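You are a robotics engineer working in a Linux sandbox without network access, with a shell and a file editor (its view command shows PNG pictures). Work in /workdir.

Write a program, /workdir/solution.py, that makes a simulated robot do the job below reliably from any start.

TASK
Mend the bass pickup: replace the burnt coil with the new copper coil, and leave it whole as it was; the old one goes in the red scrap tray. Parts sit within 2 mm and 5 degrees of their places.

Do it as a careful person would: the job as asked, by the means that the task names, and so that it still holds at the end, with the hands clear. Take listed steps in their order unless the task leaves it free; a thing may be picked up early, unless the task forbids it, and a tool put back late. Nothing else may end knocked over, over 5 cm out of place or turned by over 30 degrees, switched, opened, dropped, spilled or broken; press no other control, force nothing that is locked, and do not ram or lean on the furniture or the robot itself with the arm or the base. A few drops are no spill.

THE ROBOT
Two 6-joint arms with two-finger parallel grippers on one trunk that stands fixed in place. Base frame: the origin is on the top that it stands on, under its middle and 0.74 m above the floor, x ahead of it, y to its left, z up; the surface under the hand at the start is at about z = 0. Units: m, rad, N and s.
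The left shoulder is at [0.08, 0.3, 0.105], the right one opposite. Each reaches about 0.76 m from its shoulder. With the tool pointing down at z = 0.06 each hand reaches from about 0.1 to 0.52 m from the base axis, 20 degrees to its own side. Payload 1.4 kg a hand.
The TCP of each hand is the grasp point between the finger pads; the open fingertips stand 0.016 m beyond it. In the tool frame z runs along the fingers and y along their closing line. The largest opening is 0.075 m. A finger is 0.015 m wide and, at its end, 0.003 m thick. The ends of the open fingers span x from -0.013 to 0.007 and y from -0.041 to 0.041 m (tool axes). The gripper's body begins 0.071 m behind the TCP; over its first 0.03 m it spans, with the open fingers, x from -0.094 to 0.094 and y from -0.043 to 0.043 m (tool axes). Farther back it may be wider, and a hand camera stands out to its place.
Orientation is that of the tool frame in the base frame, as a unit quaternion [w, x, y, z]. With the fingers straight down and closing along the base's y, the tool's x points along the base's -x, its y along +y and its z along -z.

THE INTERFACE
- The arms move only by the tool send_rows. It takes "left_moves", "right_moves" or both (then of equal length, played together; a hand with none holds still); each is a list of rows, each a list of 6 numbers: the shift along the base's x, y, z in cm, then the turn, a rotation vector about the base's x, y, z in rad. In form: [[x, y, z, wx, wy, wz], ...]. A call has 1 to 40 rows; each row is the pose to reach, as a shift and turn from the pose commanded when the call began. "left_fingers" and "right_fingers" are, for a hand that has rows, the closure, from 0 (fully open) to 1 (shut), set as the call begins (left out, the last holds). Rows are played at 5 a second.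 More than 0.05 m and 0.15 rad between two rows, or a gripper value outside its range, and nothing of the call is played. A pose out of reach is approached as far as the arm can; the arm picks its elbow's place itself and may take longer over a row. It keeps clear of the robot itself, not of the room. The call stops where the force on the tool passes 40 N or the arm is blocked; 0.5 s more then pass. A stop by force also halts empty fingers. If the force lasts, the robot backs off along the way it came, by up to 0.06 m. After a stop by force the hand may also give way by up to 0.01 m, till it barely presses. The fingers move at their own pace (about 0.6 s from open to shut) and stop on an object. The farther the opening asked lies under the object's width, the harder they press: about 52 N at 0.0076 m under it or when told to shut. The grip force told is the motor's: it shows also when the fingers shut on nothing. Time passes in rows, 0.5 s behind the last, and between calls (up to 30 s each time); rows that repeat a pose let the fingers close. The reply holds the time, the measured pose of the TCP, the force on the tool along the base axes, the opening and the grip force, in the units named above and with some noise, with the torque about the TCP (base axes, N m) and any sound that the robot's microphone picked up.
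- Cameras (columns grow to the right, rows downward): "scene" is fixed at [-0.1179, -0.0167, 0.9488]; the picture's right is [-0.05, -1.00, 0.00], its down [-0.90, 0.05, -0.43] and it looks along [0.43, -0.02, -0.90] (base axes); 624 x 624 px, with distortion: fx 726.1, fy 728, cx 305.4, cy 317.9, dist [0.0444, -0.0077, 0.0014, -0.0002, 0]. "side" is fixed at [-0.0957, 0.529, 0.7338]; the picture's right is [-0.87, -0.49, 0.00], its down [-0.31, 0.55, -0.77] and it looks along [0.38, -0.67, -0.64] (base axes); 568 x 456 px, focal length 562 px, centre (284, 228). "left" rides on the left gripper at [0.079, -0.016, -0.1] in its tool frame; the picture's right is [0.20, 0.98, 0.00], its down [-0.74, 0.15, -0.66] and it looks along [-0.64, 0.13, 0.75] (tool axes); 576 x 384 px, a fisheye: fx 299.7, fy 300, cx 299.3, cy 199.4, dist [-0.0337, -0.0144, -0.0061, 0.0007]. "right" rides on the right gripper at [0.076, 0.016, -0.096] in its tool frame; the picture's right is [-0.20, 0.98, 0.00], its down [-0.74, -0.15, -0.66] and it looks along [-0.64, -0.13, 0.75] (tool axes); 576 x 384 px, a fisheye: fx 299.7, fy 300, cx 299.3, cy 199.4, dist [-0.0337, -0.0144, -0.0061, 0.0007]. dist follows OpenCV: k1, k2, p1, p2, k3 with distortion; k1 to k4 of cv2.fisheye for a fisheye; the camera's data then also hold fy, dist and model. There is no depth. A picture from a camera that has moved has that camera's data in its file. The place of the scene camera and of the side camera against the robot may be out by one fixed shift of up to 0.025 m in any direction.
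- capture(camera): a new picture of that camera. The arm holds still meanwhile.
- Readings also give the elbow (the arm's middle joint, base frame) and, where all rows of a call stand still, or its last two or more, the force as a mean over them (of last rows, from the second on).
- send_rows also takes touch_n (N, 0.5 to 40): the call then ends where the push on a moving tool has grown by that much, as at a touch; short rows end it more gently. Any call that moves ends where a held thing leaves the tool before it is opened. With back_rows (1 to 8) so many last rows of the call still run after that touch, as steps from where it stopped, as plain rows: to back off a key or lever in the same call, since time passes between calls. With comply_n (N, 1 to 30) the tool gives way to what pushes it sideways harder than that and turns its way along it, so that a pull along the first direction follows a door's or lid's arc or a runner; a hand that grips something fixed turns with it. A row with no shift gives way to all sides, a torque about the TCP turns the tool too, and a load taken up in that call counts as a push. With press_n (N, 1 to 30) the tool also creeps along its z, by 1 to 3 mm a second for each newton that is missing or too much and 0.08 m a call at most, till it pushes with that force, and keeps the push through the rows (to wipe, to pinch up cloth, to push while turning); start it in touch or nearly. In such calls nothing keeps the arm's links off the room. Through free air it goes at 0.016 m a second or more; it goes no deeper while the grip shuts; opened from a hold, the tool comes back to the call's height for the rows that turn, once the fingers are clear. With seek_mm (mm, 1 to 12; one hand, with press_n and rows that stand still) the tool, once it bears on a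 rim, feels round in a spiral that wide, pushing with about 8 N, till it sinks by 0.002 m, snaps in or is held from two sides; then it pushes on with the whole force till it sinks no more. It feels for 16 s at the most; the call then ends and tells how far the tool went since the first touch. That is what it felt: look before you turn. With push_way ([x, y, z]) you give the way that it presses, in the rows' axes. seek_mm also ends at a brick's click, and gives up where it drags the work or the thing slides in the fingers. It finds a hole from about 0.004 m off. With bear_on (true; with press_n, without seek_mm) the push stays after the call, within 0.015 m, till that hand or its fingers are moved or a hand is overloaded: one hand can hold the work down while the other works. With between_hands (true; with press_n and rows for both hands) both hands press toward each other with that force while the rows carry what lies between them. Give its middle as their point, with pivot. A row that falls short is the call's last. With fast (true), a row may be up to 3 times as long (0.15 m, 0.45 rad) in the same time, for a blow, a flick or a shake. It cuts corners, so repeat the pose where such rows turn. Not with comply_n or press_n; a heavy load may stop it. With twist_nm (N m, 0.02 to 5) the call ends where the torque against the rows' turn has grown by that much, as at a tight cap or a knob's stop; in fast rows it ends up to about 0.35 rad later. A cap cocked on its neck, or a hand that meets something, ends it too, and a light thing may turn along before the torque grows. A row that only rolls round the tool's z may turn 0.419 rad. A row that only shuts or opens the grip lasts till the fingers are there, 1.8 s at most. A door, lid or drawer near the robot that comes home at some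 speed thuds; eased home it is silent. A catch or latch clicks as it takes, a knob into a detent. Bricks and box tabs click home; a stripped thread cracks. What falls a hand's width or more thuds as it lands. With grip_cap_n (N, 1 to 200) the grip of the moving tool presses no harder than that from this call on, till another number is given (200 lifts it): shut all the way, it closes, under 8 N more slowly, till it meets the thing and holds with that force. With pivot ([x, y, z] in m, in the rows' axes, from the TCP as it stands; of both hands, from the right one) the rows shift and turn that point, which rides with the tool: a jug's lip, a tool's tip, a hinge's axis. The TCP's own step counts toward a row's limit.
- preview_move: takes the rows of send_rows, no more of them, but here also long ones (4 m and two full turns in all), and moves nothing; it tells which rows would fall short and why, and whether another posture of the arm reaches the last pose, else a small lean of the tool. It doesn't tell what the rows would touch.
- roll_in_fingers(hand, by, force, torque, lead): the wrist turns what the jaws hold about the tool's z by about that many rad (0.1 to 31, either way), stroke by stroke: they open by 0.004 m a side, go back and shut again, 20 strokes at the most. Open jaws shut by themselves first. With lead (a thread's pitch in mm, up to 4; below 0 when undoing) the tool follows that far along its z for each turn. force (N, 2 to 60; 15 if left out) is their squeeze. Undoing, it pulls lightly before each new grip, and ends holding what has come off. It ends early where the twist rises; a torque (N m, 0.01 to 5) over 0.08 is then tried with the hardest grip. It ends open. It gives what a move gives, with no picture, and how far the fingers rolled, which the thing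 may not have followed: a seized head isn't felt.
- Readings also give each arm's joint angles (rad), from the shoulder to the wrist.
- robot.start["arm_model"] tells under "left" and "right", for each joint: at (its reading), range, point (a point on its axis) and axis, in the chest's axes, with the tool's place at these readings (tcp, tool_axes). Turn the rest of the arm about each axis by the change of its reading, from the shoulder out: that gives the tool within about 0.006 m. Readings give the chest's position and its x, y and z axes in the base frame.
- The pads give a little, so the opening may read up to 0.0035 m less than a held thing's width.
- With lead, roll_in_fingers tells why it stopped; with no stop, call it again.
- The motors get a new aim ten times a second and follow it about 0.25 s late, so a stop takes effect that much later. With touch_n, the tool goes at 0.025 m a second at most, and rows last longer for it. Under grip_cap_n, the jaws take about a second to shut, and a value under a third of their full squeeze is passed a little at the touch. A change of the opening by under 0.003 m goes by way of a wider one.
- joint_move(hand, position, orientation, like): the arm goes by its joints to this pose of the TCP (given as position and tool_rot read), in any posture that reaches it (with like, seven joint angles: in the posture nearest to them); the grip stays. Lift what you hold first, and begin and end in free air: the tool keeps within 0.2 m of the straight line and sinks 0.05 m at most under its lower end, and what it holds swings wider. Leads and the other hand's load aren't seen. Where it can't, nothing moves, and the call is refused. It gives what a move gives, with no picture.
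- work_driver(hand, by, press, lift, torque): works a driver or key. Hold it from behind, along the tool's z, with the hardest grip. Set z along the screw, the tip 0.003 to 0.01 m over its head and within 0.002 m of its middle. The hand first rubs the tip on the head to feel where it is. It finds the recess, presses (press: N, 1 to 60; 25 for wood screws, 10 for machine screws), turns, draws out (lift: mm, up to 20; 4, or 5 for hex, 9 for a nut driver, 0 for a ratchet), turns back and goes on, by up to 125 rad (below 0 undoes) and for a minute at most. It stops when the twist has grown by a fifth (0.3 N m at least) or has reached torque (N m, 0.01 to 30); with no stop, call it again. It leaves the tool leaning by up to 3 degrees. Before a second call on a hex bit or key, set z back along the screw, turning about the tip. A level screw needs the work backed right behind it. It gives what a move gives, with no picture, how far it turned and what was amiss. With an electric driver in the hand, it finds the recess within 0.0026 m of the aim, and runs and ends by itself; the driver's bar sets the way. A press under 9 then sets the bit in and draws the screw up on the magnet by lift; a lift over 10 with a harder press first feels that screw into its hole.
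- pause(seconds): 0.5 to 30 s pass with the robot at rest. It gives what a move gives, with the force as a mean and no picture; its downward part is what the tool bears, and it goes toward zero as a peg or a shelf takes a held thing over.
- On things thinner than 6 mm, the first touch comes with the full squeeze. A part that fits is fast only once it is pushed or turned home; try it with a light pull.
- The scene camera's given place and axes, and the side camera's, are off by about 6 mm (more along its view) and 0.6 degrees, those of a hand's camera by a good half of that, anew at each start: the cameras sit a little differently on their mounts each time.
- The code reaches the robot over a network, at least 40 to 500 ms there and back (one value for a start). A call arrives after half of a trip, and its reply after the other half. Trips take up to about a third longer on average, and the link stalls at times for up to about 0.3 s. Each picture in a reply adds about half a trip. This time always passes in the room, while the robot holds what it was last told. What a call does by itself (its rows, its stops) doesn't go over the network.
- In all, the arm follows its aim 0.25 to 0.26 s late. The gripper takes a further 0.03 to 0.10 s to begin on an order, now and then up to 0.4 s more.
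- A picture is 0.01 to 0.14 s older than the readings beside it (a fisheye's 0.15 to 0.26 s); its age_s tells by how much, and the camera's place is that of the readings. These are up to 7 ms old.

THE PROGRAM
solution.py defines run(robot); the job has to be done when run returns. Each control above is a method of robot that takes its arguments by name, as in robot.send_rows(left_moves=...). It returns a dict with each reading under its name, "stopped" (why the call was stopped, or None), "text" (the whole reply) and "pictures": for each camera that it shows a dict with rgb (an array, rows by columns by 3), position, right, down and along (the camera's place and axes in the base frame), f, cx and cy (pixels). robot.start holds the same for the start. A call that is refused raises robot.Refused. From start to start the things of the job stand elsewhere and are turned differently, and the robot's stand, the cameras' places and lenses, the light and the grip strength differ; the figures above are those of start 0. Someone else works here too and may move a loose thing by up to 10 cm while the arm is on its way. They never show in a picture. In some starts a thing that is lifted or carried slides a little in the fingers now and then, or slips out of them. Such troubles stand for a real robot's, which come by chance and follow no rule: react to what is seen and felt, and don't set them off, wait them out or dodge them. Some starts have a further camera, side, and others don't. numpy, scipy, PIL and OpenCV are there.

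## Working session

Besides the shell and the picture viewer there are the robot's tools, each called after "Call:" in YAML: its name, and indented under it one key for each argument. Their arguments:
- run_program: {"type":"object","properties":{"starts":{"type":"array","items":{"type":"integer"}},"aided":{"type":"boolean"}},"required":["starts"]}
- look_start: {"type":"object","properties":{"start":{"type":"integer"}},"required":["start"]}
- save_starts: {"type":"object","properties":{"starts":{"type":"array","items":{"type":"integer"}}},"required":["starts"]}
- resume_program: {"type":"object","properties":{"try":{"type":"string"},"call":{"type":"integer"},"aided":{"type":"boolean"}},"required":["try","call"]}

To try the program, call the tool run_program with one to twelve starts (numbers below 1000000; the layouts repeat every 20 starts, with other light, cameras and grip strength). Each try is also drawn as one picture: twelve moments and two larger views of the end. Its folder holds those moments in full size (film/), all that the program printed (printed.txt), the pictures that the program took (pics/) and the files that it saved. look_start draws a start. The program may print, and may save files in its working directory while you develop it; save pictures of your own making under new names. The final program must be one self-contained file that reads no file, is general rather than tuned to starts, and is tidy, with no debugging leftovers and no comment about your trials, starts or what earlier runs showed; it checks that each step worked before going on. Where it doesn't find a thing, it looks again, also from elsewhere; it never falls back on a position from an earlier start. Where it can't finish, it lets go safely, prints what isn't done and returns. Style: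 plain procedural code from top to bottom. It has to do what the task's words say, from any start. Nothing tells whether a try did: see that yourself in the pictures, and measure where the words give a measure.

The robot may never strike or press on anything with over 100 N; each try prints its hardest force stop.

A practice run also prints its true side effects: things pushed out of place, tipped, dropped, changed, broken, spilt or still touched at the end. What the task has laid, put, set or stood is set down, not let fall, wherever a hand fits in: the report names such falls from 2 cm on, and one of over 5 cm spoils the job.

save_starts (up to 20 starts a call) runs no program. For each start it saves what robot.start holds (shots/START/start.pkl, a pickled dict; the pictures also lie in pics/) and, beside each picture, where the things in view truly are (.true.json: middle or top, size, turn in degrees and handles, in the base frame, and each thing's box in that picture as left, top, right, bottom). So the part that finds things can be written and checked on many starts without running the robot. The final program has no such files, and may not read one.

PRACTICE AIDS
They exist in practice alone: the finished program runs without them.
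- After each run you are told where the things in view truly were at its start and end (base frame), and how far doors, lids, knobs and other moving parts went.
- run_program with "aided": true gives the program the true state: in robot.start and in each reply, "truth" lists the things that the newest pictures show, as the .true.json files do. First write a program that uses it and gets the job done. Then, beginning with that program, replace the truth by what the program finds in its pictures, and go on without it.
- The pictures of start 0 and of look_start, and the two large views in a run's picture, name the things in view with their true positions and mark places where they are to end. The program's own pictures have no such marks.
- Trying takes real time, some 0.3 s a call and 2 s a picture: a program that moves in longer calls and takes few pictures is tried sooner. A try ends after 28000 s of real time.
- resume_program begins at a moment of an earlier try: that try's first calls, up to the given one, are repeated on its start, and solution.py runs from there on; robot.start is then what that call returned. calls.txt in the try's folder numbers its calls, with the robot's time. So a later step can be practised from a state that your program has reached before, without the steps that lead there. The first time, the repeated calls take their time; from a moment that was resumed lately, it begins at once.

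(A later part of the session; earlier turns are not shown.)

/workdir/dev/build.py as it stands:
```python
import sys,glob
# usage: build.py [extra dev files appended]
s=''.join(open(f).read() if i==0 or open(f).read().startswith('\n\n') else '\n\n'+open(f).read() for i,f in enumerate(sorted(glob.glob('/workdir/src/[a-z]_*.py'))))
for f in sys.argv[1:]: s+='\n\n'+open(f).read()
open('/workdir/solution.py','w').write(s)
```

Call:
run_program:
  starts: [148,144,127,141]
  aided: true

```text
start 148: the program ran to its end; ended at 238 s after 86 calls; force stops 0; side effects: none; picture: runs/042_start148/film.png
truly, at the start (base frame, m): copper coil middle [0.411, -0.236, 0.006], turned 97.0 degrees; white taped coil middle [0.319, -0.215, 0.044], turned -90.0 degrees; blue pickup cover middle [0.319, -0.215, 0.039], turned -90.0 degrees; scrap top [0.334, -0.375, 0.004], turned 0.0 degrees; amplifier chassis middle [0.334, 0.4, 0.063], turned -90.0 degrees; red scrap tray middle [0.334, -0.375, 0.013], turned 0.0 degrees; valve shield middle [0.429, 0.175, 0.03], turned -90.0 degrees; green pilot jewel middle [0.369, 0.175, 0.009], turned -90.0 degrees; valve shield middle [0.489, 0.175, 0.03], turned -90.0 degrees; pointer knob middle [0.309, 0.175, 0.008], turned -100.0 degrees; valve shield middle [0.429, 0.119, 0.03], turned -90.0 degrees; pickup leaflet middle [0.597, -0.178, 0.133], turned -96.0 degrees; pointer knob middle [0.249, 0.175, 0.008], turned -70.0 degrees; pointer knob middle [0.309, 0.119, 0.008], turned -145.0 degrees; amplifier leaflet middle [0.633, 0.4, 0.133], turned -90.0 degrees; valve shield middle [0.429, 0.063, 0.03], turned -90.0 degrees
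truly, at the end (base frame, m): copper coil middle [0.411, -0.236, 0.006], turned 97.0 degrees; blue pickup cover middle [0.319, -0.215, 0.039], turned -90.0 degrees; scrap top [0.334, -0.375, 0.004], turned 0.0 degrees; amplifier chassis middle [0.334, 0.4, 0.063], turned -90.0 degrees; valve shield middle [0.429, 0.175, 0.03], turned -90.0 degrees; red scrap tray middle [0.334, -0.375, 0.013], turned 0.0 degrees; green pilot jewel middle [0.369, 0.175, 0.009], turned -90.0 degrees; valve shield middle [0.489, 0.175, 0.03], turned -90.0 degrees; pointer knob middle [0.309, 0.175, 0.008], turned -100.0 degrees; valve shield middle [0.429, 0.119, 0.03], turned -90.0 degrees; pointer knob middle [0.249, 0.175, 0.008], turned -70.0 degrees; pointer knob middle [0.309, 0.119, 0.008], turned -145.0 degrees; amplifier leaflet middle [0.633, 0.4, 0.133], turned -90.0 degrees; valve shield middle [0.429, 0.063, 0.03], turned -90.0 degrees; pointer knob middle [0.249, 0.119, 0.008], turned -125.0 degrees; red fuse cap middle [0.369, 0.063, 0.01], turned -90.0 degrees

start 144: the program ran to its end; ended at 250 s after 89 calls; force stops 0; side effects: none; picture: runs/042_start144/film.png
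truly, at the start (base frame, m): copper coil middle [0.066, -0.143, 0.006], turned -72.0 degrees; white taped coil middle [0.269, -0.115, 0.044], turned -90.0 degrees; blue pickup cover middle [0.269, -0.115, 0.039], turned -90.0 degrees; scrap top [0.284, -0.275, 0.004], turned 0.0 degrees; valve shield middle [0.379, 0.275, 0.03], turned -90.0 degrees; valve shield middle [0.439, 0.275, 0.03], turned -90.0 degrees; valve shield middle [0.379, 0.219, 0.03], turned -90.0 degrees; green pilot jewel middle [0.319, 0.275, 0.009], turned -90.0 degrees; valve shield middle [0.379, 0.163, 0.03], turned -90.0 degrees; red scrap tray middle [0.284, -0.275, 0.013], turned 0.0 degrees; pointer knob middle [0.259, 0.275, 0.008], turned -100.0 degrees; red fuse cap middle [0.319, 0.163, 0.01], turned -90.0 degrees; pointer knob middle [0.259, 0.219, 0.008], turned -145.0 degrees; red patch plug middle [0.31, -0.422, 0.007], turned -90.0 degrees; pointer knob middle [0.259, 0.163, 0.008], turned -60.0 degrees; red patch plug middle [0.31, -0.464, 0.007], turned -90.0 degrees
truly, at the end (base frame, m): copper coil middle [0.066, -0.143, 0.006], turned -72.0 degrees; blue pickup cover middle [0.269, -0.115, 0.039], turned -90.0 degrees; scrap top [0.284, -0.275, 0.004], turned 0.0 degrees; valve shield middle [0.379, 0.275, 0.03], turned -90.0 degrees; valve shield middle [0.439, 0.275, 0.03], turned -90.0 degrees; valve shield middle [0.379, 0.219, 0.03], turned -90.0 degrees; green pilot jewel middle [0.319, 0.275, 0.009], turned -90.0 degrees; valve shield middle [0.379, 0.163, 0.03], turned -90.0 degrees; red scrap tray middle [0.284, -0.275, 0.013], turned 0.0 degrees; pointer knob middle [0.259, 0.275, 0.008], turned -100.0 degrees; red fuse cap middle [0.319, 0.163,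 0.01], turned -90.0 degrees; pointer knob middle [0.259, 0.219, 0.008], turned -145.0 degrees; pointer knob middle [0.259, 0.163, 0.008], turned -60.0 degrees; pointer knob middle [0.199, 0.275, 0.008], turned -70.0 degrees; amplifier chassis middle [0.284, 0.5, 0.063], turned -90.0 degrees; pointer knob middle [0.199, 0.219, 0.008], turned -125.0 degrees

start 127: the program ran to its end; ended at 252 s after 86 calls; force stops 0; side effects: none; picture: runs/042_start127/film.png
truly, at the start (base frame, m): copper coil middle [0.339, 0.024, 0.006], turned 132.0 degrees; white taped coil middle [0.269, -0.115, 0.044], turned -90.0 degrees; blue pickup cover middle [0.269, -0.115, 0.039], turned -90.0 degrees; scrap top [0.284, -0.275, 0.004], turned 0.0 degrees; valve shield middle [0.379, 0.275, 0.03], turned -90.0 degrees; valve shield middle [0.439, 0.275, 0.03], turned -90.0 degrees; valve shield middle [0.379, 0.219, 0.03], turned -90.0 degrees; green pilot jewel middle [0.319, 0.275, 0.009], turned -90.0 degrees; valve shield middle [0.379, 0.163, 0.03], turned -90.0 degrees; red scrap tray middle [0.284, -0.275, 0.013], turned 0.0 degrees; pointer knob middle [0.259, 0.275, 0.008], turned -100.0 degrees; red fuse cap middle [0.319, 0.163, 0.01], turned -90.0 degrees; pointer knob middle [0.259, 0.219, 0.008], turned -145.0 degrees; red patch plug middle [0.31, -0.422, 0.007], turned -90.0 degrees; pickup leaflet middle [0.532, -0.126, 0.133], turned -94.0 degrees; pointer knob middle [0.259, 0.163, 0.008], turned -60.0 degrees
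truly, at the end (base frame, m): copper coil middle [0.339, 0.024, 0.006], turned 132.0 degrees; blue pickup cover middle [0.269, -0.115, 0.039], turned -90.0 degrees; scrap top [0.284, -0.275, 0.004], turned 0.0 degrees; valve shield middle [0.379, 0.275, 0.03], turned -90.0 degrees; valve shield middle [0.439, 0.275, 0.03], turned -90.0 degrees; valve shield middle [0.379, 0.219, 0.03], turned -90.0 degrees; green pilot jewel middle [0.319, 0.275, 0.009], turned -90.0 degrees; valve shield middle [0.379, 0.163, 0.03], turned -90.0 degrees; red scrap tray middle [0.284, -0.275, 0.013], turned 0.0 degrees; pointer knob middle [0.259, 0.275, 0.008], turned -100.0 degrees; red fuse cap middle [0.319, 0.163, 0.01], turned -90.0 degrees; pointer knob middle [0.259, 0.219, 0.008], turned -145.0 degrees; pointer knob middle [0.259, 0.163, 0.008], turned -60.0 degrees; pointer knob middle [0.199, 0.275, 0.008], turned -70.0 degrees; amplifier chassis middle [0.284, 0.5, 0.063], turned -90.0 degrees; pointer knob middle [0.199, 0.219, 0.008], turned -125.0 degrees

start 141: the program ran to its end; ended at 269 s after 103 calls; force stops 0; side effects: none; picture: runs/042_start141/film.png
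truly, at the start (base frame, m): copper coil middle [0.157, -0.118, 0.006], turned 14.0 degrees; white taped coil middle [0.269, -0.115, 0.044], turned -90.0 degrees; blue pickup cover middle [0.269, -0.115, 0.039], turned -90.0 degrees; scrap top [0.339, 0.042, 0.004], turned -1.0 degrees; valve shield middle [0.379, 0.275, 0.03], turned -90.0 degrees; valve shield middle [0.439, 0.275, 0.03], turned -90.0 degrees; valve shield middle [0.379, 0.219, 0.03], turned -90.0 degrees; green pilot jewel middle [0.319, 0.275, 0.009], turned -90.0 degrees; valve shield middle [0.379, 0.163, 0.03], turned -90.0 degrees; pointer knob middle [0.259, 0.275, 0.008], turned -100.0 degrees; red fuse cap middle [0.319, 0.163, 0.01], turned -90.0 degrees; pointer knob middle [0.259, 0.219, 0.008], turned -145.0 degrees; red patch plug middle [0.31, -0.422, 0.007], turned -90.0 degrees; pointer knob middle [0.259, 0.163, 0.008], turned -60.0 degrees; pointer knob middle [0.199, 0.275, 0.008], turned -70.0 degrees; red patch plug middle [0.31, -0.464, 0.007], turned -90.0 degrees
truly, at the end (base frame, m): copper coil middle [0.157, -0.118, 0.006], turned 14.0 degrees; blue pickup cover middle [0.269, -0.115, 0.039], turned -90.0 degrees; scrap top [0.339, 0.042, 0.004], turned -1.0 degrees; valve shield middle [0.379, 0.275, 0.03], turned -90.0 degrees; valve shield middle [0.439, 0.275, 0.03], turned -90.0 degrees; valve shield middle [0.379, 0.219, 0.03], turned -90.0 degrees; green pilot jewel middle [0.319, 0.275, 0.009], turned -90.0 degrees; valve shield middle [0.379, 0.163, 0.03], turned -90.0 degrees; pointer knob middle [0.259, 0.275, 0.008], turned -100.0 degrees; red fuse cap middle [0.319, 0.163, 0.01], turned -90.0 degrees; red scrap tray middle [0.339, 0.042, 0.013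], turned -1.0 degrees; pointer knob middle [0.259, 0.219, 0.008], turned -145.0 degrees; pointer knob middle [0.259, 0.163, 0.008], turned -60.0 degrees; pointer knob middle [0.199, 0.275, 0.008], turned -70.0 degrees; amplifier chassis middle [0.284, 0.5, 0.063], turned -90.0 degrees; pointer knob middle [0.199, 0.219, 0.008], turned -125.0 degrees
```

```bash
cd /workdir && for r in runs/042*; do echo $r; grep EXP $r/trace.txt | cut -c1-110; done
```

```text
runs/042_start127
 43 EXP first True [-0.42 0.25 -0.48 | 0.1 -0.0 0.1] 0.025 F [0.2, 1.1, 0.9]
 46 EXP lowered True [-0.38 0.14 -0.34 | -0.1 0.0 0.1] 0.025 F [0.6, -0.9, -2.4]
 49 EXP lowered True [-0.48 0.18 -0.42 | -0.2 0.1 0.1] 0.025 F [0.3, -0.4, -1.3]
 52 EXP lowered True [-0.46 0.21 -0.44 | -0.1 0.0 0.0] 0.025 F [-0.8, -1.2, -1.6]
 55 EXP lowered True [-0.40 0.29 -0.35 | 0.0 -0.0 0.1] 0.025 F [0.2, -0.3, -2.1]
 58 EXP lowered True [-0.43 0.30 -0.37 | 0.1 0.0 0.0] 0.025 F [-0.2, 0.3, -1.1]
 61 EXP lowered True [-0.44 0.31 -0.41 | 0.2 -0.0 0.1] 0.025 F [1.0, 1.2, 0.6]
 64 EXP lowered True [-0.38 0.26 -0.29 | -0.0 -0.0 0.0] 0.025 F [-0.1, 0.6, -1.2]
 67 EXP lowered True [0.07 0.33 1.09 | -0.0 0.5 0.2] 0.026 F [0.3, 1.1, 1.0]
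 70 EXP home True 3 0.025 [-0.2, -0.3, 0.8]
 73 EXP lowered True [-0.41 0.25 -0.32 | -0.1 -0.0 0.0] 0.025 F [-0.1, 0.3, -0.6]
 76 EXP lowered True [-0.43 0.30 -0.31 | 0.1 -0.0 0.0] 0.025 F [2.3, 1.3, 1.2]
 79 EXP lowered True [-0.40 0.25 -0.31 | -0.1 -0.0 0.0] 0.025 F [0.6, 0.9, -0.3]
 82 EXP lowered True [-0.18 -0.13 0.01 | 0.2 -0.0 -0.2] 0.026 F [0.6, 1.0, 0.6]
 83 EXP home True 1 0.026 [0.6, 1.0, 0.6]
runs/042_start141
 33 EXP first True [0.18 0.07 0.62 | 0.4 0.2 0.1] 0.026 F [-0.6, 0.0, 1.0]
 36 EXP lowered True [1.11 -1.11 3.17 | 0.1 0.3 0.3] 0.028 F [0.7, 0.8, 0.0]
 39 EXP home True 3 0.025 [-1.9, -0.5, 2.0]
 42 EXP lowered True [-0.24 -0.13 0.76 | 0.1 0.3 0.1] 0.026 F [0.6, 1.3, 0.7]
 45 EXP home True 3 0.025 [-0.2, -0.4, 0.9]
 48 EXP lowered True [-0.28 -0.25 0.72 | 0.0 0.1 0.1] 0.027 F [1.6, 1.7, 0.6]
 51 EXP home True 3 0.025 [1.2, 0.6, -0.2]
 54 EXP lowered True [-0.62 0.03 2.65 | 1.2 0.2 0.4] 0.028 F [1.9, 1.1, 0.2]
 57 EXP home True 3 0.025 [-0.8, -1.0, 0.1]
 60 EXP lowered True [0.18 0.00 1.25 | 0.1 0.1 0.2] 0.027 F [-0.1, 0.1, 0.3]
 63 EXP home True 3 0.025 [-0.1, 1.1, 2.4]
 66 EXP lowered True [-0.31 0.25 -0.38 | 0.0 0.1 0.2] 0.025 F [1.2, 0.8, -0.3]
 69 EXP lowered True [-0.36 0.32 -0.56 | 0.1 0.0 0.3] 0.025 F [1.9, 1.9, -0.3]
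 72 EXP lowered True [-0.41 0.22 -0.64 | 0.0 0.1 0.2] 0.025 F [0.1, -1.1, -1.1]
 75 EXP lowered True [-0.48 -0.22 3.11 | 0.6 0.0 0.2] 0.028 F [2.0, 0.8, 0.4]
 78 EXP home True 3 0.025 [-0.1, 0.3, 1.4]
 81 EXP lowered True [-0.41 -0.17 1.45 | 0.5 0.3 -0.0] 0.027 F [0.0, -0.9, -0.4]
 84 EXP home True 3 0.025 [-1.0, -1.2, 0.1]
 87 EXP lowered True [0.19 0.03 1.26 | 0.3 0.4 0.2] 0.026 F [-0.1, 1.3, 0.0]
 94 EXP home True 7 0.025 [-1.9, -0.2, 1.0]
 97 EXP lowered True [-0.12 -0.12 1.38 | 0.5 0.1 -0.3] 0.027 F [-0.2, -0.8, -0.1]
100 EXP home True 3 0.025 [-0.6, 0.4, 0.7]
runs/042_start144
 32 EXP first True [0.10 0.45 0.65 | 0.4 0.2 0.1] 0.026 F [-0.3, -0.3, 1.5]
 35 EXP lowered True [0.20 0.53 1.67 | 0.1 0.4 -0.2] 0.027 F [-2.1, 0.9, 0.1]
 38 EXP home True 3 0.025 [0.0, -1.0, 0.0]
 41 EXP lowered True [-0.35 0.35 -0.33 | 0.3 0.1 -0.1] 0.025 F [-0.1, -0.5, -0.5]
 44 EXP lowered True [-0.39 0.25 -0.44 | 0.1 0.0 -0.0] 0.025 F [0.1, 1.6, -0.5]
 47 EXP lowered True [-0.36 0.34 -0.36 | 0.3 0.1 -0.1] 0.025 F [2.0, 2.0, -0.9]
 50 EXP lowered True [-0.40 0.32 -0.51 | 0.2 0.0 -0.1] 0.025 F [1.7, 0.9, -1.5]
 53 EXP lowered True [-0.24 0.47 0.94 | -0.1 0.1 0.1] 0.026 F [1.0, 1.4, -0.7]
 56 EXP home True 3 0.025 [-0.8, -0.4, 2.4]
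 59 EXP lowered True [-0.82 0.45 0.93 | 0.3 0.2 -0.2] 0.026 F [-0.4, -0.4, -0.3]
 62 EXP home True 3 0.025 [-0.2, 0.6, 0.6]
 65 EXP lowered True [-0.76 0.28 1.16 | 0.1 -0.1 -0.3] 0.027 F [1.1, 1.4, 0.1]
 68 EXP home True 3 0.025 [-0.1, -1.0, 1.1]
 71 EXP lowered True [-0.20 0.67 0.96 | 0.1 0.0 -0.1] 0.026 F [-0.3, 1.0, -0.9]
 74 EXP home True 3 0.025 [-1.5, -1.0, 1.0]
 77 EXP lowered True [-0.27 0.14 0.90 | 0.2 0.2 -0.2] 0.026 F [0.7, 0.0, 0.5]
 80 EXP home True 3 0.025 [-1.0, 0.8, 2.5]
 83 EXP lowered True [-0.43 0.36 -0.54 | 0.3 0.1 0.0] 0.025 F [1.8, 0.2, -1.0]
 86 EXP lowered True [-0.45 0.40 -0.49 | 0.2 -0.0 0.0] 0.025 F [-0.7, 0.4, -0.4]
runs/042_start148
 44 EXP first True [-0.38 0.24 -0.50 | 0.3 -0.1 0.2] 0.025 F [0.6, -0.1, 0.5]
 47 EXP lowered True [-0.39 0.35 -0.49 | 0.4 0.0 0.2] 0.025 F [0.4, -0.5, 0.7]
 50 EXP lowered True [-0.32 0.22 -0.36 | 0.1 0.1 0.2] 0.025 F [-0.1, -0.5, -2.0]
 53 EXP lowered True [-0.29 0.25 -0.35 | 0.2 -0.1 0.1] 0.025 F [1.8, 1.1, 0.6]
 56 EXP lowered True [-0.31 0.25 -0.46 | 0.3 -0.2 0.2] 0.025 F [-1.0, 0.5, -1.8]
 59 EXP lowered True [-0.34 0.23 -0.40 | 0.0 -0.1 0.1] 0.025 F [-0.2, 0.2, -0.4]
 62 EXP lowered True [-0.38 0.28 -0.45 | 0.2 -0.1 0.1] 0.025 F [0.8, -0.7, -0.8]
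 65 EXP lowered True [-0.28 0.13 -0.29 | -0.0 -0.1 0.2] 0.025 F [1.9, 0.2, 0.6]
 68 EXP lowered True [-0.52 -0.22 0.76 | 0.7 0.2 0.3] 0.026 F [0.5, 0.5, -1.0]
 71 EXP home True 3 0.025 [-1.8, -0.8, 1.6]
 74 EXP lowered True [-0.44 0.32 -0.46 | 0.2 -0.0 0.2] 0.025 F [0.3, -0.2, -0.9]
 77 EXP lowered True [-0.47 0.29 -0.53 | 0.1 0.0 0.3] 0.025 F [-1.1, -0.2, -1.5]
 80 EXP lowered True [-0.44 0.33 -0.50 | 0.3 -0.1 0.3] 0.025 F [0.1, 0.3, -0.5]
 83 EXP lowered True [-0.53 0.24 -0.54 | 0.0 -0.0 0.2] 0.025 F [0.5, 0.4, -0.9]
```

```bash
cd /workdir && cp -r src /tmp/src_042 && python3 dev/build.py dev/trace.py && wc -l solution.py
```

```text
1596 solution.py
```

Call:
run_program:
  starts: [152,153,154,155,156,157,158,159,160,161,162,168]
  aided: true

```text
start 152: the program ran to its end; ended at 416 s after 217 calls; force stops 0; side effects: none; picture: runs/043_start152/film.png
truly, at the start (base frame, m): copper coil middle [0.188, -0.081, 0.006], turned -163.0 degrees; white taped coil middle [0.319, -0.115, 0.044], turned -90.0 degrees; blue pickup cover middle [0.319, -0.115, 0.039], turned -90.0 degrees; scrap top [0.334, -0.275, 0.004], turned 0.0 degrees; valve shield middle [0.429, 0.219, 0.03], turned -90.0 degrees; valve shield middle [0.429, 0.163, 0.03], turned -90.0 degrees; valve shield middle [0.429, 0.275, 0.03], turned -90.0 degrees; red scrap tray middle [0.334, -0.275, 0.013], turned 0.0 degrees; red fuse cap middle [0.369, 0.163, 0.01], turned -90.0 degrees; green pilot jewel middle [0.369, 0.275, 0.009], turned -90.0 degrees; pointer knob middle [0.309, 0.219, 0.008], turned -145.0 degrees; valve shield middle [0.489, 0.275, 0.03], turned -90.0 degrees; pointer knob middle [0.309, 0.163, 0.008], turned -60.0 degrees; pointer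 knob middle [0.309, 0.275, 0.008], turned -100.0 degrees; red patch plug middle [0.36, -0.422, 0.007], turned -90.0 degrees; pointer knob middle [0.249, 0.219, 0.008], turned -125.0 degrees
truly, at the end (base frame, m): copper coil middle [0.319, -0.115, 0.031], turned -90.0 degrees; white taped coil middle [0.319, -0.115, 0.044], turned -90.0 degrees; blue pickup cover middle [0.319, -0.115, 0.039], turned -90.0 degrees; burnt coil middle [0.333, -0.275, 0.01], turned 180.0 degrees; scrap top [0.334, -0.275, 0.004], turned 0.0 degrees; valve shield middle [0.429, 0.219, 0.03], turned -90.0 degrees; valve shield middle [0.429, 0.163, 0.03], turned -90.0 degrees; valve shield middle [0.429, 0.275, 0.03], turned -90.0 degrees; red fuse cap middle [0.369, 0.163, 0.01], turned -90.0 degrees; green pilot jewel middle [0.369, 0.275, 0.009], turned -90.0 degrees; pointer knob middle [0.309, 0.219, 0.008], turned -145.0 degrees; valve shield middle [0.489, 0.275, 0.03], turned -90.0 degrees; red scrap tray middle [0.334, -0.275, 0.013], turned 0.0 degrees; pointer knob middle [0.309, 0.163, 0.008], turned -60.0 degrees; pointer knob middle [0.309, 0.275, 0.008], turned -100.0 degrees; pointer knob middle [0.249, 0.219, 0.008], turned -125.0 degrees
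The white coil is not in the fingers.
The pickup is mended and the burnt coil is in the scrap tray.

start 153: the program ran to its end; ended at 466 s after 234 calls; force stops 0; side effects: none; picture: runs/043_start153/film.png
truly, at the start (base frame, m): copper coil middle [0.156, -0.081, 0.006], turned 130.0 degrees; blue pickup cover middle [0.269, -0.115, 0.039], turned -90.0 degrees; scrap top [0.284, -0.275, 0.004], turned 0.0 degrees; valve shield middle [0.379, 0.275, 0.03], turned -90.0 degrees; valve shield middle [0.439, 0.275, 0.03], turned -90.0 degrees; valve shield middle [0.379, 0.219, 0.03], turned -90.0 degrees; green pilot jewel middle [0.319, 0.275, 0.009], turned -90.0 degrees; valve shield middle [0.379, 0.163, 0.03], turned -90.0 degrees; red scrap tray middle [0.284, -0.275, 0.013], turned 0.0 degrees; pointer knob middle [0.259, 0.275, 0.008], turned -100.0 degrees; red fuse cap middle [0.319, 0.163, 0.01], turned -90.0 degrees; pointer knob middle [0.259, 0.219, 0.008], turned -145.0 degrees; red patch plug middle [0.31, -0.422, 0.007], turned -90.0 degrees; pointer knob middle [0.259, 0.163, 0.008], turned -60.0 degrees; pointer knob middle [0.199, 0.275, 0.008], turned -70.0 degrees; red patch plug middle [0.31, -0.464, 0.007], turned -90.0 degrees
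truly, at the end (base frame, m): copper coil middle [0.269, -0.115, 0.03], turned -90.0 degrees; white taped coil middle [0.269, -0.115, 0.044], turned -90.0 degrees; blue pickup cover middle [0.269, -0.115, 0.039], turned -90.0 degrees; burnt coil middle [0.282, -0.275, 0.01], turned -180.0 degrees; scrap top [0.284, -0.275, 0.004], turned 0.0 degrees; valve shield middle [0.379, 0.275, 0.03], turned -90.0 degrees; valve shield middle [0.439, 0.275, 0.03], turned -90.0 degrees; valve shield middle [0.379, 0.219, 0.03], turned -90.0 degrees; green pilot jewel middle [0.319, 0.275, 0.009], turned -90.0 degrees; valve shield middle [0.379, 0.163, 0.03], turned -90.0 degrees; pointer knob middle [0.259, 0.275, 0.008], turned -100.0 degrees; red scrap tray middle [0.284, -0.275, 0.013], turned 0.0 degrees; red fuse cap middle [0.319, 0.163, 0.01], turned -90.0 degrees; pointer knob middle [0.259, 0.219, 0.008], turned -145.0 degrees; red patch plug middle [0.31, -0.422, 0.007], turned -90.0 degrees; pointer knob middle [0.259, 0.163, 0.008], turned -60.0 degrees
The pickup is mended and the burnt coil is in the scrap tray.

start 154: the program ran to its end; ended at 487 s after 239 calls; force stops 0; side effects: none; picture: runs/043_start154/film.png
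truly, at the start (base frame, m): copper coil middle [0.217, 0.049, 0.006], turned -112.0 degrees; blue pickup cover middle [0.269, -0.115, 0.039], turned -90.0 degrees; scrap top [0.284, -0.275, 0.004], turned 0.0 degrees; valve shield middle [0.379, 0.275, 0.03], turned -90.0 degrees; valve shield middle [0.439, 0.275, 0.03], turned -90.0 degrees; valve shield middle [0.379, 0.219, 0.03], turned -90.0 degrees; green pilot jewel middle [0.319, 0.275, 0.009], turned -90.0 degrees; valve shield middle [0.379, 0.163, 0.03], turned -90.0 degrees; red scrap tray middle [0.284, -0.275, 0.013], turned 0.0 degrees; pointer knob middle [0.259, 0.275, 0.008], turned -100.0 degrees; red fuse cap middle [0.319, 0.163, 0.01], turned -90.0 degrees; pointer knob middle [0.259, 0.219, 0.008], turned -145.0 degrees; red patch plug middle [0.31, -0.422, 0.007], turned -90.0 degrees; pickup leaflet middle [0.509, -0.124, 0.133], turned -92.0 degrees; pointer knob middle [0.259, 0.163, 0.008], turned -60.0 degrees; pointer knob middle [0.199, 0.275, 0.008], turned -70.0 degrees
truly, at the end (base frame, m): copper coil middle [0.269, -0.115, 0.031], turned -90.0 degrees; white taped coil middle [0.269, -0.115, 0.044], turned -90.0 degrees; blue pickup cover middle [0.269, -0.115, 0.039], turned -90.0 degrees; burnt coil middle [0.281, -0.277, 0.01], turned 180.0 degrees; scrap top [0.284, -0.275, 0.004], turned 0.0 degrees; valve shield middle [0.379, 0.275, 0.03], turned -90.0 degrees; valve shield middle [0.439, 0.275, 0.03], turned -90.0 degrees; valve shield middle [0.379, 0.219, 0.03], turned -90.0 degrees; green pilot jewel middle [0.319, 0.275, 0.009], turned -90.0 degrees; valve shield middle [0.379, 0.163, 0.03], turned -90.0 degrees; pointer knob middle [0.259, 0.275, 0.008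], turned -100.0 degrees; red scrap tray middle [0.284, -0.275, 0.013], turned 0.0 degrees; red fuse cap middle [0.319, 0.163, 0.01], turned -90.0 degrees; pointer knob middle [0.259, 0.219, 0.008], turned -145.0 degrees; pickup leaflet middle [0.509, -0.124, 0.133], turned -92.0 degrees; red patch plug middle [0.31, -0.422, 0.007], turned -90.0 degrees
The pickup is mended and the burnt coil is in the scrap tray.

start 155: the program ran to its end; ended at 418 s after 216 calls; force stops 0; side effects: none; picture: runs/043_start155/film.png
truly, at the start (base frame, m): copper coil middle [0.394, -0.101, 0.006], turned -54.0 degrees; white taped coil middle [0.269, -0.115, 0.044], turned -90.0 degrees; blue pickup cover middle [0.269, -0.115, 0.039], turned -90.0 degrees; scrap top [0.284, -0.275, 0.004], turned 0.0 degrees; valve shield middle [0.379, 0.275, 0.03], turned -90.0 degrees; valve shield middle [0.439, 0.275, 0.03], turned -90.0 degrees; valve shield middle [0.379, 0.219, 0.03], turned -90.0 degrees; green pilot jewel middle [0.319, 0.275, 0.009], turned -90.0 degrees; valve shield middle [0.379, 0.163, 0.03], turned -90.0 degrees; red scrap tray middle [0.284, -0.275, 0.013], turned 0.0 degrees; pointer knob middle [0.259, 0.275, 0.008], turned -100.0 degrees; red fuse cap middle [0.319, 0.163, 0.01], turned -90.0 degrees; pointer knob middle [0.259, 0.219, 0.008], turned -145.0 degrees; red patch plug middle [0.31, -0.422, 0.007], turned -90.0 degrees; pointer knob middle [0.259, 0.163, 0.008], turned -60.0 degrees; pointer knob middle [0.199, 0.275, 0.008], turned -70.0 degrees
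truly, at the end (base frame, m): copper coil middle [0.269, -0.115, 0.03], turned -90.0 degrees; white taped coil middle [0.269, -0.115, 0.044], turned -90.0 degrees; blue pickup cover middle [0.269, -0.115, 0.039], turned -90.0 degrees; burnt coil middle [0.282, -0.274, 0.01], turned 179.0 degrees; scrap top [0.284, -0.275, 0.004], turned 0.0 degrees; valve shield middle [0.379, 0.275, 0.03], turned -90.0 degrees; valve shield middle [0.439, 0.275, 0.03], turned -90.0 degrees; valve shield middle [0.379, 0.219, 0.03], turned -90.0 degrees; green pilot jewel middle [0.319, 0.275, 0.009], turned -90.0 degrees; valve shield middle [0.379, 0.163, 0.03], turned -90.0 degrees; pointer knob middle [0.259, 0.275, 0.008], turned -100.0 degrees; red fuse cap middle [0.319, 0.163, 0.01], turned -90.0 degrees; red scrap tray middle [0.284, -0.275, 0.013], turned 0.0 degrees; pointer knob middle [0.259, 0.219, 0.008], turned -145.0 degrees; red patch plug middle [0.31, -0.422, 0.007], turned -90.0 degrees; pointer knob middle [0.259, 0.163, 0.008], turned -60.0 degrees
The steel screen is not in the fingers.
The pickup is mended and the burnt coil is in the scrap tray.

start 156: the program ran to its end; ended at 463 s after 208 calls; force stops 0; side effects: none; picture: runs/043_start156/film.png
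truly, at the start (base frame, m): copper coil middle [0.148, -0.08, 0.006], turned -112.0 degrees; white taped coil middle [0.319, -0.165, 0.044], turned -90.0 degrees; blue pickup cover middle [0.319, -0.165, 0.039], turned -90.0 degrees; scrap top [0.334, -0.325, 0.004], turned 0.0 degrees; red scrap tray middle [0.334, -0.325, 0.013], turned 0.0 degrees; valve shield middle [0.429, 0.225, 0.03], turned -90.0 degrees; green pilot jewel middle [0.369, 0.225, 0.009], turned -90.0 degrees; valve shield middle [0.489, 0.225, 0.03], turned -90.0 degrees; valve shield middle [0.429, 0.169, 0.03], turned -90.0 degrees; pointer knob middle [0.309, 0.225, 0.008], turned -100.0 degrees; amplifier chassis middle [0.334, 0.45, 0.063], turned -90.0 degrees; pointer knob middle [0.309, 0.169, 0.008], turned -145.0 degrees; pointer knob middle [0.249, 0.225, 0.008], turned -70.0 degrees; valve shield middle [0.429, 0.113, 0.03], turned -90.0 degrees; red patch plug middle [0.36, -0.472, 0.007], turned -90.0 degrees; red fuse cap middle [0.369, 0.113, 0.01], turned -90.0 degrees
truly, at the end (base frame, m): copper coil middle [0.319, -0.165, 0.031], turned -90.0 degrees; white taped coil middle [0.319, -0.165, 0.044], turned -90.0 degrees; blue pickup cover middle [0.319, -0.165, 0.039], turned -90.0 degrees; burnt coil middle [0.332, -0.326, 0.01], turned 180.0 degrees; scrap top [0.334, -0.325, 0.004], turned 0.0 degrees; valve shield middle [0.429, 0.225, 0.03], turned -90.0 degrees; green pilot jewel middle [0.369, 0.225, 0.009], turned -90.0 degrees; valve shield middle [0.489, 0.225, 0.03], turned -90.0 degrees; red scrap tray middle [0.334, -0.325, 0.013], turned 0.0 degrees; valve shield middle [0.429, 0.169, 0.03], turned -90.0 degrees; pointer knob middle [0.309, 0.225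, 0.008], turned -100.0 degrees; amplifier chassis middle [0.334, 0.45, 0.063], turned -90.0 degrees; pointer knob middle [0.309, 0.169, 0.008], turned -145.0 degrees; pointer knob middle [0.249, 0.225, 0.008], turned -70.0 degrees; valve shield middle [0.429, 0.113, 0.03], turned -90.0 degrees; red fuse cap middle [0.369, 0.113, 0.01], turned -90.0 degrees
The pickup is mended and the burnt coil is in the scrap tray.

start 157: the program ran to its end; ended at 454 s after 208 calls; force stops 0; side effects: none; picture: runs/043_start157/film.png
truly, at the start (base frame, m): copper coil middle [0.204, 0.038, 0.006], turned -77.0 degrees; white taped coil middle [0.269, -0.115, 0.044], turned -90.0 degrees; blue pickup cover middle [0.269, -0.115, 0.039], turned -90.0 degrees; scrap top [0.284, -0.275, 0.004], turned 0.0 degrees; valve shield middle [0.379, 0.275, 0.03], turned -90.0 degrees; valve shield middle [0.439, 0.275, 0.03], turned -90.0 degrees; valve shield middle [0.379, 0.219, 0.03], turned -90.0 degrees; green pilot jewel middle [0.319, 0.275, 0.009], turned -90.0 degrees; valve shield middle [0.379, 0.163, 0.03], turned -90.0 degrees; red scrap tray middle [0.284, -0.275, 0.013], turned 0.0 degrees; pointer knob middle [0.259, 0.275, 0.008], turned -100.0 degrees; red fuse cap middle [0.319, 0.163, 0.01], turned -90.0 degrees; pointer knob middle [0.259, 0.219, 0.008], turned -145.0 degrees; red patch plug middle [0.31, -0.422, 0.007], turned -90.0 degrees; pointer knob middle [0.259, 0.163, 0.008], turned -60.0 degrees; pointer knob middle [0.199, 0.275, 0.008], turned -70.0 degrees
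truly, at the end (base frame, m): copper coil middle [0.269, -0.115, 0.031], turned -90.0 degrees; white taped coil middle [0.269, -0.115, 0.044], turned -90.0 degrees; blue pickup cover middle [0.269, -0.115, 0.039], turned -90.0 degrees; burnt coil middle [0.281, -0.275, 0.01], turned -180.0 degrees; scrap top [0.284, -0.275, 0.004], turned 0.0 degrees; valve shield middle [0.379, 0.275, 0.03], turned -90.0 degrees; valve shield middle [0.439, 0.275, 0.03], turned -90.0 degrees; valve shield middle [0.379, 0.219, 0.03], turned -90.0 degrees; green pilot jewel middle [0.319, 0.275, 0.009], turned -90.0 degrees; valve shield middle [0.379, 0.163, 0.03], turned -90.0 degrees; pointer knob middle [0.259, 0.275, 0.008], turned -100.0 degrees; red scrap tray middle [0.284, -0.275, 0.013], turned 0.0 degrees; red fuse cap middle [0.319, 0.163, 0.01], turned -90.0 degrees; pointer knob middle [0.259, 0.219, 0.008], turned -145.0 degrees; red patch plug middle [0.31, -0.422, 0.007], turned -90.0 degrees; pointer knob middle [0.259, 0.163, 0.008], turned -60.0 degrees
The pickup is mended and the burnt coil is in the scrap tray.

start 158: the program ran to its end; ended at 370 s after 205 calls; force stops 0; side effects: none; picture: runs/043_start158/film.png
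truly, at the start (base frame, m): copper coil middle [0.127, 0.014, 0.006], turned -128.0 degrees; white taped coil middle [0.269, -0.115, 0.044], turned -90.0 degrees; blue pickup cover middle [0.269, -0.115, 0.039], turned -90.0 degrees; scrap top [0.284, -0.275, 0.004], turned 0.0 degrees; valve shield middle [0.379, 0.275, 0.03], turned -90.0 degrees; valve shield middle [0.439, 0.275, 0.03], turned -90.0 degrees; valve shield middle [0.379, 0.219, 0.03], turned -90.0 degrees; green pilot jewel middle [0.319, 0.275, 0.009], turned -90.0 degrees; valve shield middle [0.379, 0.163, 0.03], turned -90.0 degrees; red scrap tray middle [0.284, -0.275, 0.013], turned 0.0 degrees; pointer knob middle [0.259, 0.275, 0.008], turned -100.0 degrees; red fuse cap middle [0.319, 0.163, 0.01], turned -90.0 degrees; pointer knob middle [0.259, 0.219, 0.008], turned -145.0 degrees; red patch plug middle [0.31, -0.422, 0.007], turned -90.0 degrees; pointer knob middle [0.259, 0.163, 0.008], turned -60.0 degrees; pointer knob middle [0.199, 0.275, 0.008], turned -70.0 degrees
truly, at the end (base frame, m): copper coil middle [0.269, -0.115, 0.03], turned -90.0 degrees; white taped coil middle [0.269, -0.115, 0.044], turned -90.0 degrees; blue pickup cover middle [0.269, -0.115, 0.039], turned -90.0 degrees; burnt coil middle [0.282, -0.275, 0.01], turned -180.0 degrees; scrap top [0.284, -0.275, 0.004], turned 0.0 degrees; valve shield middle [0.379, 0.275, 0.03], turned -90.0 degrees; valve shield middle [0.439, 0.275, 0.03], turned -90.0 degrees; valve shield middle [0.379, 0.219, 0.03], turned -90.0 degrees; green pilot jewel middle [0.319, 0.275, 0.009], turned -90.0 degrees; valve shield middle [0.379, 0.163, 0.03], turned -90.0 degrees; pointer knob middle [0.259, 0.275, 0.008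], turned -100.0 degrees; red fuse cap middle [0.319, 0.163, 0.01], turned -90.0 degrees; pointer knob middle [0.259, 0.219, 0.008], turned -145.0 degrees; red scrap tray middle [0.284, -0.275, 0.013], turned 0.0 degrees; pointer knob middle [0.259, 0.163, 0.008], turned -60.0 degrees; pointer knob middle [0.199, 0.275, 0.008], turned -70.0 degrees
The pickup is mended and the burnt coil is in the scrap tray.

start 159: the program ran to its end; ended at 456 s after 223 calls; force stops 0; side effects: none; picture: runs/043_start159/film.png
truly, at the start (base frame, m): copper coil middle [0.217, -0.125, 0.006], turned 109.0 degrees; white taped coil middle [0.319, -0.115, 0.044], turned -90.0 degrees; blue pickup cover middle [0.319, -0.115, 0.039], turned -90.0 degrees; scrap top [0.334, -0.275, 0.004], turned 0.0 degrees; valve shield middle [0.429, 0.219, 0.03], turned -90.0 degrees; valve shield middle [0.429, 0.275, 0.03], turned -90.0 degrees; valve shield middle [0.429, 0.163, 0.03], turned -90.0 degrees; red fuse cap middle [0.369, 0.163, 0.01], turned -90.0 degrees; green pilot jewel middle [0.369, 0.275, 0.009], turned -90.0 degrees; red scrap tray middle [0.334, -0.275, 0.013], turned 0.0 degrees; pointer knob middle [0.309, 0.219, 0.008], turned -145.0 degrees; valve shield middle [0.489, 0.275, 0.03], turned -90.0 degrees; pointer knob middle [0.309, 0.275, 0.008], turned -100.0 degrees; pointer knob middle [0.309, 0.163, 0.008], turned -60.0 degrees; red patch plug middle [0.36, -0.422, 0.007], turned -90.0 degrees; pointer knob middle [0.249, 0.219, 0.008], turned -125.0 degrees
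truly, at the end (base frame, m): copper coil middle [0.319, -0.115, 0.031], turned -90.0 degrees; white taped coil middle [0.319, -0.115, 0.044], turned -90.0 degrees; blue pickup cover middle [0.319, -0.115, 0.039], turned -90.0 degrees; burnt coil middle [0.331, -0.273, 0.01], turned -180.0 degrees; scrap top [0.334, -0.275, 0.004], turned 0.0 degrees; valve shield middle [0.429, 0.219, 0.03], turned -90.0 degrees; valve shield middle [0.429, 0.275, 0.03], turned -90.0 degrees; valve shield middle [0.429, 0.163, 0.03], turned -90.0 degrees; red fuse cap middle [0.369, 0.163, 0.01], turned -90.0 degrees; green pilot jewel middle [0.369, 0.275, 0.009], turned -90.0 degrees; pointer knob middle [0.309, 0.219, 0.008], turned -145.0 degrees; valve shield middle [0.489, 0.275, 0.03], turned -90.0 degrees; pointer knob middle [0.309, 0.275, 0.008], turned -100.0 degrees; pointer knob middle [0.309, 0.163, 0.008], turned -60.0 degrees; red scrap tray middle [0.334, -0.275, 0.013], turned 0.0 degrees; pointer knob middle [0.249, 0.219, 0.008], turned -125.0 degrees
The pickup is mended and the burnt coil is in the scrap tray.

start 160: the program ran to its end; ended at 403 s after 214 calls; force stops 0; side effects: none; picture: runs/043_start160/film.png
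truly, at the start (base frame, m): copper coil middle [0.146, -0.047, 0.006], turned 101.0 degrees; white taped coil middle [0.269, -0.115, 0.044], turned -90.0 degrees; blue pickup cover middle [0.269, -0.115, 0.039], turned -90.0 degrees; scrap top [0.284, -0.275, 0.004], turned 0.0 degrees; valve shield middle [0.379, 0.275, 0.03], turned -90.0 degrees; valve shield middle [0.439, 0.275, 0.03], turned -90.0 degrees; valve shield middle [0.379, 0.219, 0.03], turned -90.0 degrees; green pilot jewel middle [0.319, 0.275, 0.009], turned -90.0 degrees; valve shield middle [0.379, 0.163, 0.03], turned -90.0 degrees; red scrap tray middle [0.284, -0.275, 0.013], turned 0.0 degrees; pointer knob middle [0.259, 0.275, 0.008], turned -100.0 degrees; red fuse cap middle [0.319, 0.163, 0.01], turned -90.0 degrees; pointer knob middle [0.259, 0.219, 0.008], turned -145.0 degrees; red patch plug middle [0.31, -0.422, 0.007], turned -90.0 degrees; pointer knob middle [0.259, 0.163, 0.008], turned -60.0 degrees; pointer knob middle [0.199, 0.275, 0.008], turned -70.0 degrees
truly, at the end (base frame, m): copper coil middle [0.269, -0.115, 0.031], turned -90.0 degrees; white taped coil middle [0.269, -0.115, 0.044], turned -90.0 degrees; blue pickup cover middle [0.269, -0.115, 0.039], turned -90.0 degrees; burnt coil middle [0.281, -0.275, 0.01], turned -180.0 degrees; scrap top [0.284, -0.275, 0.004], turned 0.0 degrees; valve shield middle [0.379, 0.275, 0.03], turned -90.0 degrees; valve shield middle [0.439, 0.275, 0.03], turned -90.0 degrees; valve shield middle [0.379, 0.219, 0.03], turned -90.0 degrees; green pilot jewel middle [0.319, 0.275, 0.009], turned -90.0 degrees; valve shield middle [0.379, 0.163, 0.03], turned -90.0 degrees; pointer knob middle [0.259, 0.275,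 0.008], turned -100.0 degrees; red scrap tray middle [0.284, -0.275, 0.013], turned 0.0 degrees; red fuse cap middle [0.319, 0.163, 0.01], turned -90.0 degrees; pointer knob middle [0.259, 0.219, 0.008], turned -145.0 degrees; red patch plug middle [0.31, -0.422, 0.007], turned -90.0 degrees; pointer knob middle [0.259, 0.163, 0.008], turned -60.0 degrees
The pickup is mended and the burnt coil is in the scrap tray.

start 161: the program ran to its end; ended at 496 s after 215 calls; force stops 0; side effects: none; picture: runs/043_start161/film.png
truly, at the start (base frame, m): copper coil middle [0.157, -0.118, 0.006], turned 14.0 degrees; white taped coil middle [0.269, -0.115, 0.044], turned -90.0 degrees; blue pickup cover middle [0.269, -0.115, 0.039], turned -90.0 degrees; scrap top [0.339, 0.042, 0.004], turned -1.0 degrees; valve shield middle [0.379, 0.275, 0.03], turned -90.0 degrees; valve shield middle [0.439, 0.275, 0.03], turned -90.0 degrees; valve shield middle [0.379, 0.219, 0.03], turned -90.0 degrees; green pilot jewel middle [0.319, 0.275, 0.009], turned -90.0 degrees; valve shield middle [0.379, 0.163, 0.03], turned -90.0 degrees; pointer knob middle [0.259, 0.275, 0.008], turned -100.0 degrees; red fuse cap middle [0.319, 0.163, 0.01], turned -90.0 degrees; pointer knob middle [0.259, 0.219, 0.008], turned -145.0 degrees; red patch plug middle [0.31, -0.422, 0.007], turned -90.0 degrees; pointer knob middle [0.259, 0.163, 0.008], turned -60.0 degrees; pointer knob middle [0.199, 0.275, 0.008], turned -70.0 degrees; red patch plug middle [0.31, -0.464, 0.007], turned -90.0 degrees
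truly, at the end (base frame, m): copper coil middle [0.269, -0.115, 0.031], turned -90.0 degrees; blue pickup cover middle [0.269, -0.115, 0.039], turned -90.0 degrees; burnt coil middle [0.337, 0.041, 0.01], turned 180.0 degrees; scrap top [0.339, 0.042, 0.004], turned -1.0 degrees; valve shield middle [0.379, 0.275, 0.03], turned -90.0 degrees; valve shield middle [0.439, 0.275, 0.03], turned -90.0 degrees; valve shield middle [0.379, 0.219, 0.03], turned -90.0 degrees; green pilot jewel middle [0.319, 0.275, 0.009], turned -90.0 degrees; valve shield middle [0.379, 0.163, 0.03], turned -90.0 degrees; pointer knob middle [0.259, 0.275, 0.008], turned -100.0 degrees; red fuse cap middle [0.319, 0.163, 0.01], turned -90.0 degrees; pointer knob middle [0.259, 0.219, 0.008], turned -145.0 degrees; red patch plug middle [0.31, -0.422, 0.007], turned -90.0 degrees; pointer knob middle [0.259, 0.163, 0.008], turned -60.0 degrees; pointer knob middle [0.199, 0.275, 0.008], turned -70.0 degrees; pickup leaflet middle [0.553, -0.114, 0.133], turned -96.0 degrees
The pickup is mended and the burnt coil is in the scrap tray.

start 162: the program ran to its end; ended at 410 s after 218 calls; force stops 0; side effects: none; picture: runs/043_start162/film.png
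truly, at the start (base frame, m): copper coil middle [0.188, -0.082, 0.006], turned 104.0 degrees; white taped coil middle [0.319, -0.215, 0.044], turned -90.0 degrees; blue pickup cover middle [0.319, -0.215, 0.039], turned -90.0 degrees; scrap top [0.334, -0.375, 0.004], turned 0.0 degrees; amplifier chassis middle [0.334, 0.4, 0.063], turned -90.0 degrees; red scrap tray middle [0.334, -0.375, 0.013], turned 0.0 degrees; pointer knob middle [0.309, 0.175, 0.008], turned -100.0 degrees; green pilot jewel middle [0.369, 0.175, 0.009], turned -90.0 degrees; pointer knob middle [0.249, 0.175, 0.008], turned -70.0 degrees; valve shield middle [0.429, 0.175, 0.03], turned -90.0 degrees; pointer knob middle [0.309, 0.119, 0.008], turned -145.0 degrees; pointer knob middle [0.249, 0.119, 0.008], turned -125.0 degrees; valve shield middle [0.429, 0.119, 0.03], turned -90.0 degrees; valve shield middle [0.489, 0.175, 0.03], turned -90.0 degrees; red patch plug middle [0.36, -0.522, 0.007], turned -90.0 degrees; pointer knob middle [0.309, 0.063, 0.008], turned -60.0 degrees
truly, at the end (base frame, m): copper coil middle [0.319, -0.215, 0.03], turned -90.0 degrees; white taped coil middle [0.319, -0.215, 0.044], turned -90.0 degrees; blue pickup cover middle [0.319, -0.215, 0.039], turned -90.0 degrees; burnt coil middle [0.332, -0.376, 0.01], turned 180.0 degrees; scrap top [0.334, -0.375, 0.004], turned 0.0 degrees; amplifier chassis middle [0.334, 0.4, 0.063], turned -90.0 degrees; pointer knob middle [0.309, 0.175, 0.008], turned -100.0 degrees; red scrap tray middle [0.334, -0.375, 0.013], turned 0.0 degrees; green pilot jewel middle [0.369, 0.175, 0.009], turned -90.0 degrees; pointer knob middle [0.249, 0.175, 0.008], turned -70.0 degrees; valve shield middle [0.429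, 0.175, 0.03], turned -90.0 degrees; pointer knob middle [0.309, 0.119, 0.008], turned -145.0 degrees; pointer knob middle [0.249, 0.119, 0.008], turned -125.0 degrees; valve shield middle [0.429, 0.119, 0.03], turned -90.0 degrees; valve shield middle [0.489, 0.175, 0.03], turned -90.0 degrees; pointer knob middle [0.309, 0.063, 0.008], turned -60.0 degrees
The pickup is mended and the burnt coil is in the scrap tray.

start 168: the program ran to its end; ended at 404 s after 203 calls; force stops 0; side effects: none; picture: runs/043_start168/film.png
truly, at the start (base frame, m): copper coil middle [0.411, -0.236, 0.006], turned 97.0 degrees; white taped coil middle [0.319, -0.215, 0.044], turned -90.0 degrees; blue pickup cover middle [0.319, -0.215, 0.039], turned -90.0 degrees; scrap top [0.334, -0.375, 0.004], turned 0.0 degrees; amplifier chassis middle [0.334, 0.4, 0.063], turned -90.0 degrees; red scrap tray middle [0.334, -0.375, 0.013], turned 0.0 degrees; valve shield middle [0.429, 0.175, 0.03], turned -90.0 degrees; green pilot jewel middle [0.369, 0.175, 0.009], turned -90.0 degrees; valve shield middle [0.489, 0.175, 0.03], turned -90.0 degrees; pointer knob middle [0.309, 0.175, 0.008], turned -100.0 degrees; valve shield middle [0.429, 0.119, 0.03], turned -90.0 degrees; pickup leaflet middle [0.597, -0.178, 0.133], turned -96.0 degrees; pointer knob middle [0.249, 0.175, 0.008], turned -70.0 degrees; pointer knob middle [0.309, 0.119, 0.008], turned -145.0 degrees; amplifier leaflet middle [0.633, 0.4, 0.133], turned -90.0 degrees; valve shield middle [0.429, 0.063, 0.03], turned -90.0 degrees
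truly, at the end (base frame, m): copper coil middle [0.319, -0.215, 0.03], turned -90.0 degrees; white taped coil middle [0.319, -0.215, 0.044], turned -90.0 degrees; blue pickup cover middle [0.319, -0.215, 0.039], turned -90.0 degrees; burnt coil middle [0.331, -0.376, 0.01], turned 179.0 degrees; scrap top [0.334, -0.375, 0.004], turned 0.0 degrees; amplifier chassis middle [0.334, 0.4, 0.063], turned -90.0 degrees; valve shield middle [0.429, 0.175, 0.03], turned -90.0 degrees; red scrap tray middle [0.334, -0.375, 0.013], turned 0.0 degrees; green pilot jewel middle [0.369, 0.175, 0.009], turned -90.0 degrees; valve shield middle [0.489, 0.175, 0.03], turned -90.0 degrees; pointer knob middle [0.309, 0.175, 0.008], turned -100.0 degrees; valve shield middle [0.429, 0.119, 0.03], turned -90.0 degrees; pickup leaflet middle [0.597, -0.178, 0.133], turned -96.0 degrees; pointer knob middle [0.249, 0.175, 0.008], turned -70.0 degrees; pointer knob middle [0.309, 0.119, 0.008], turned -145.0 degrees; amplifier leaflet middle [0.633, 0.4, 0.133], turned -90.0 degrees
The pickup is mended and the burnt coil is in the scrap tray.
```

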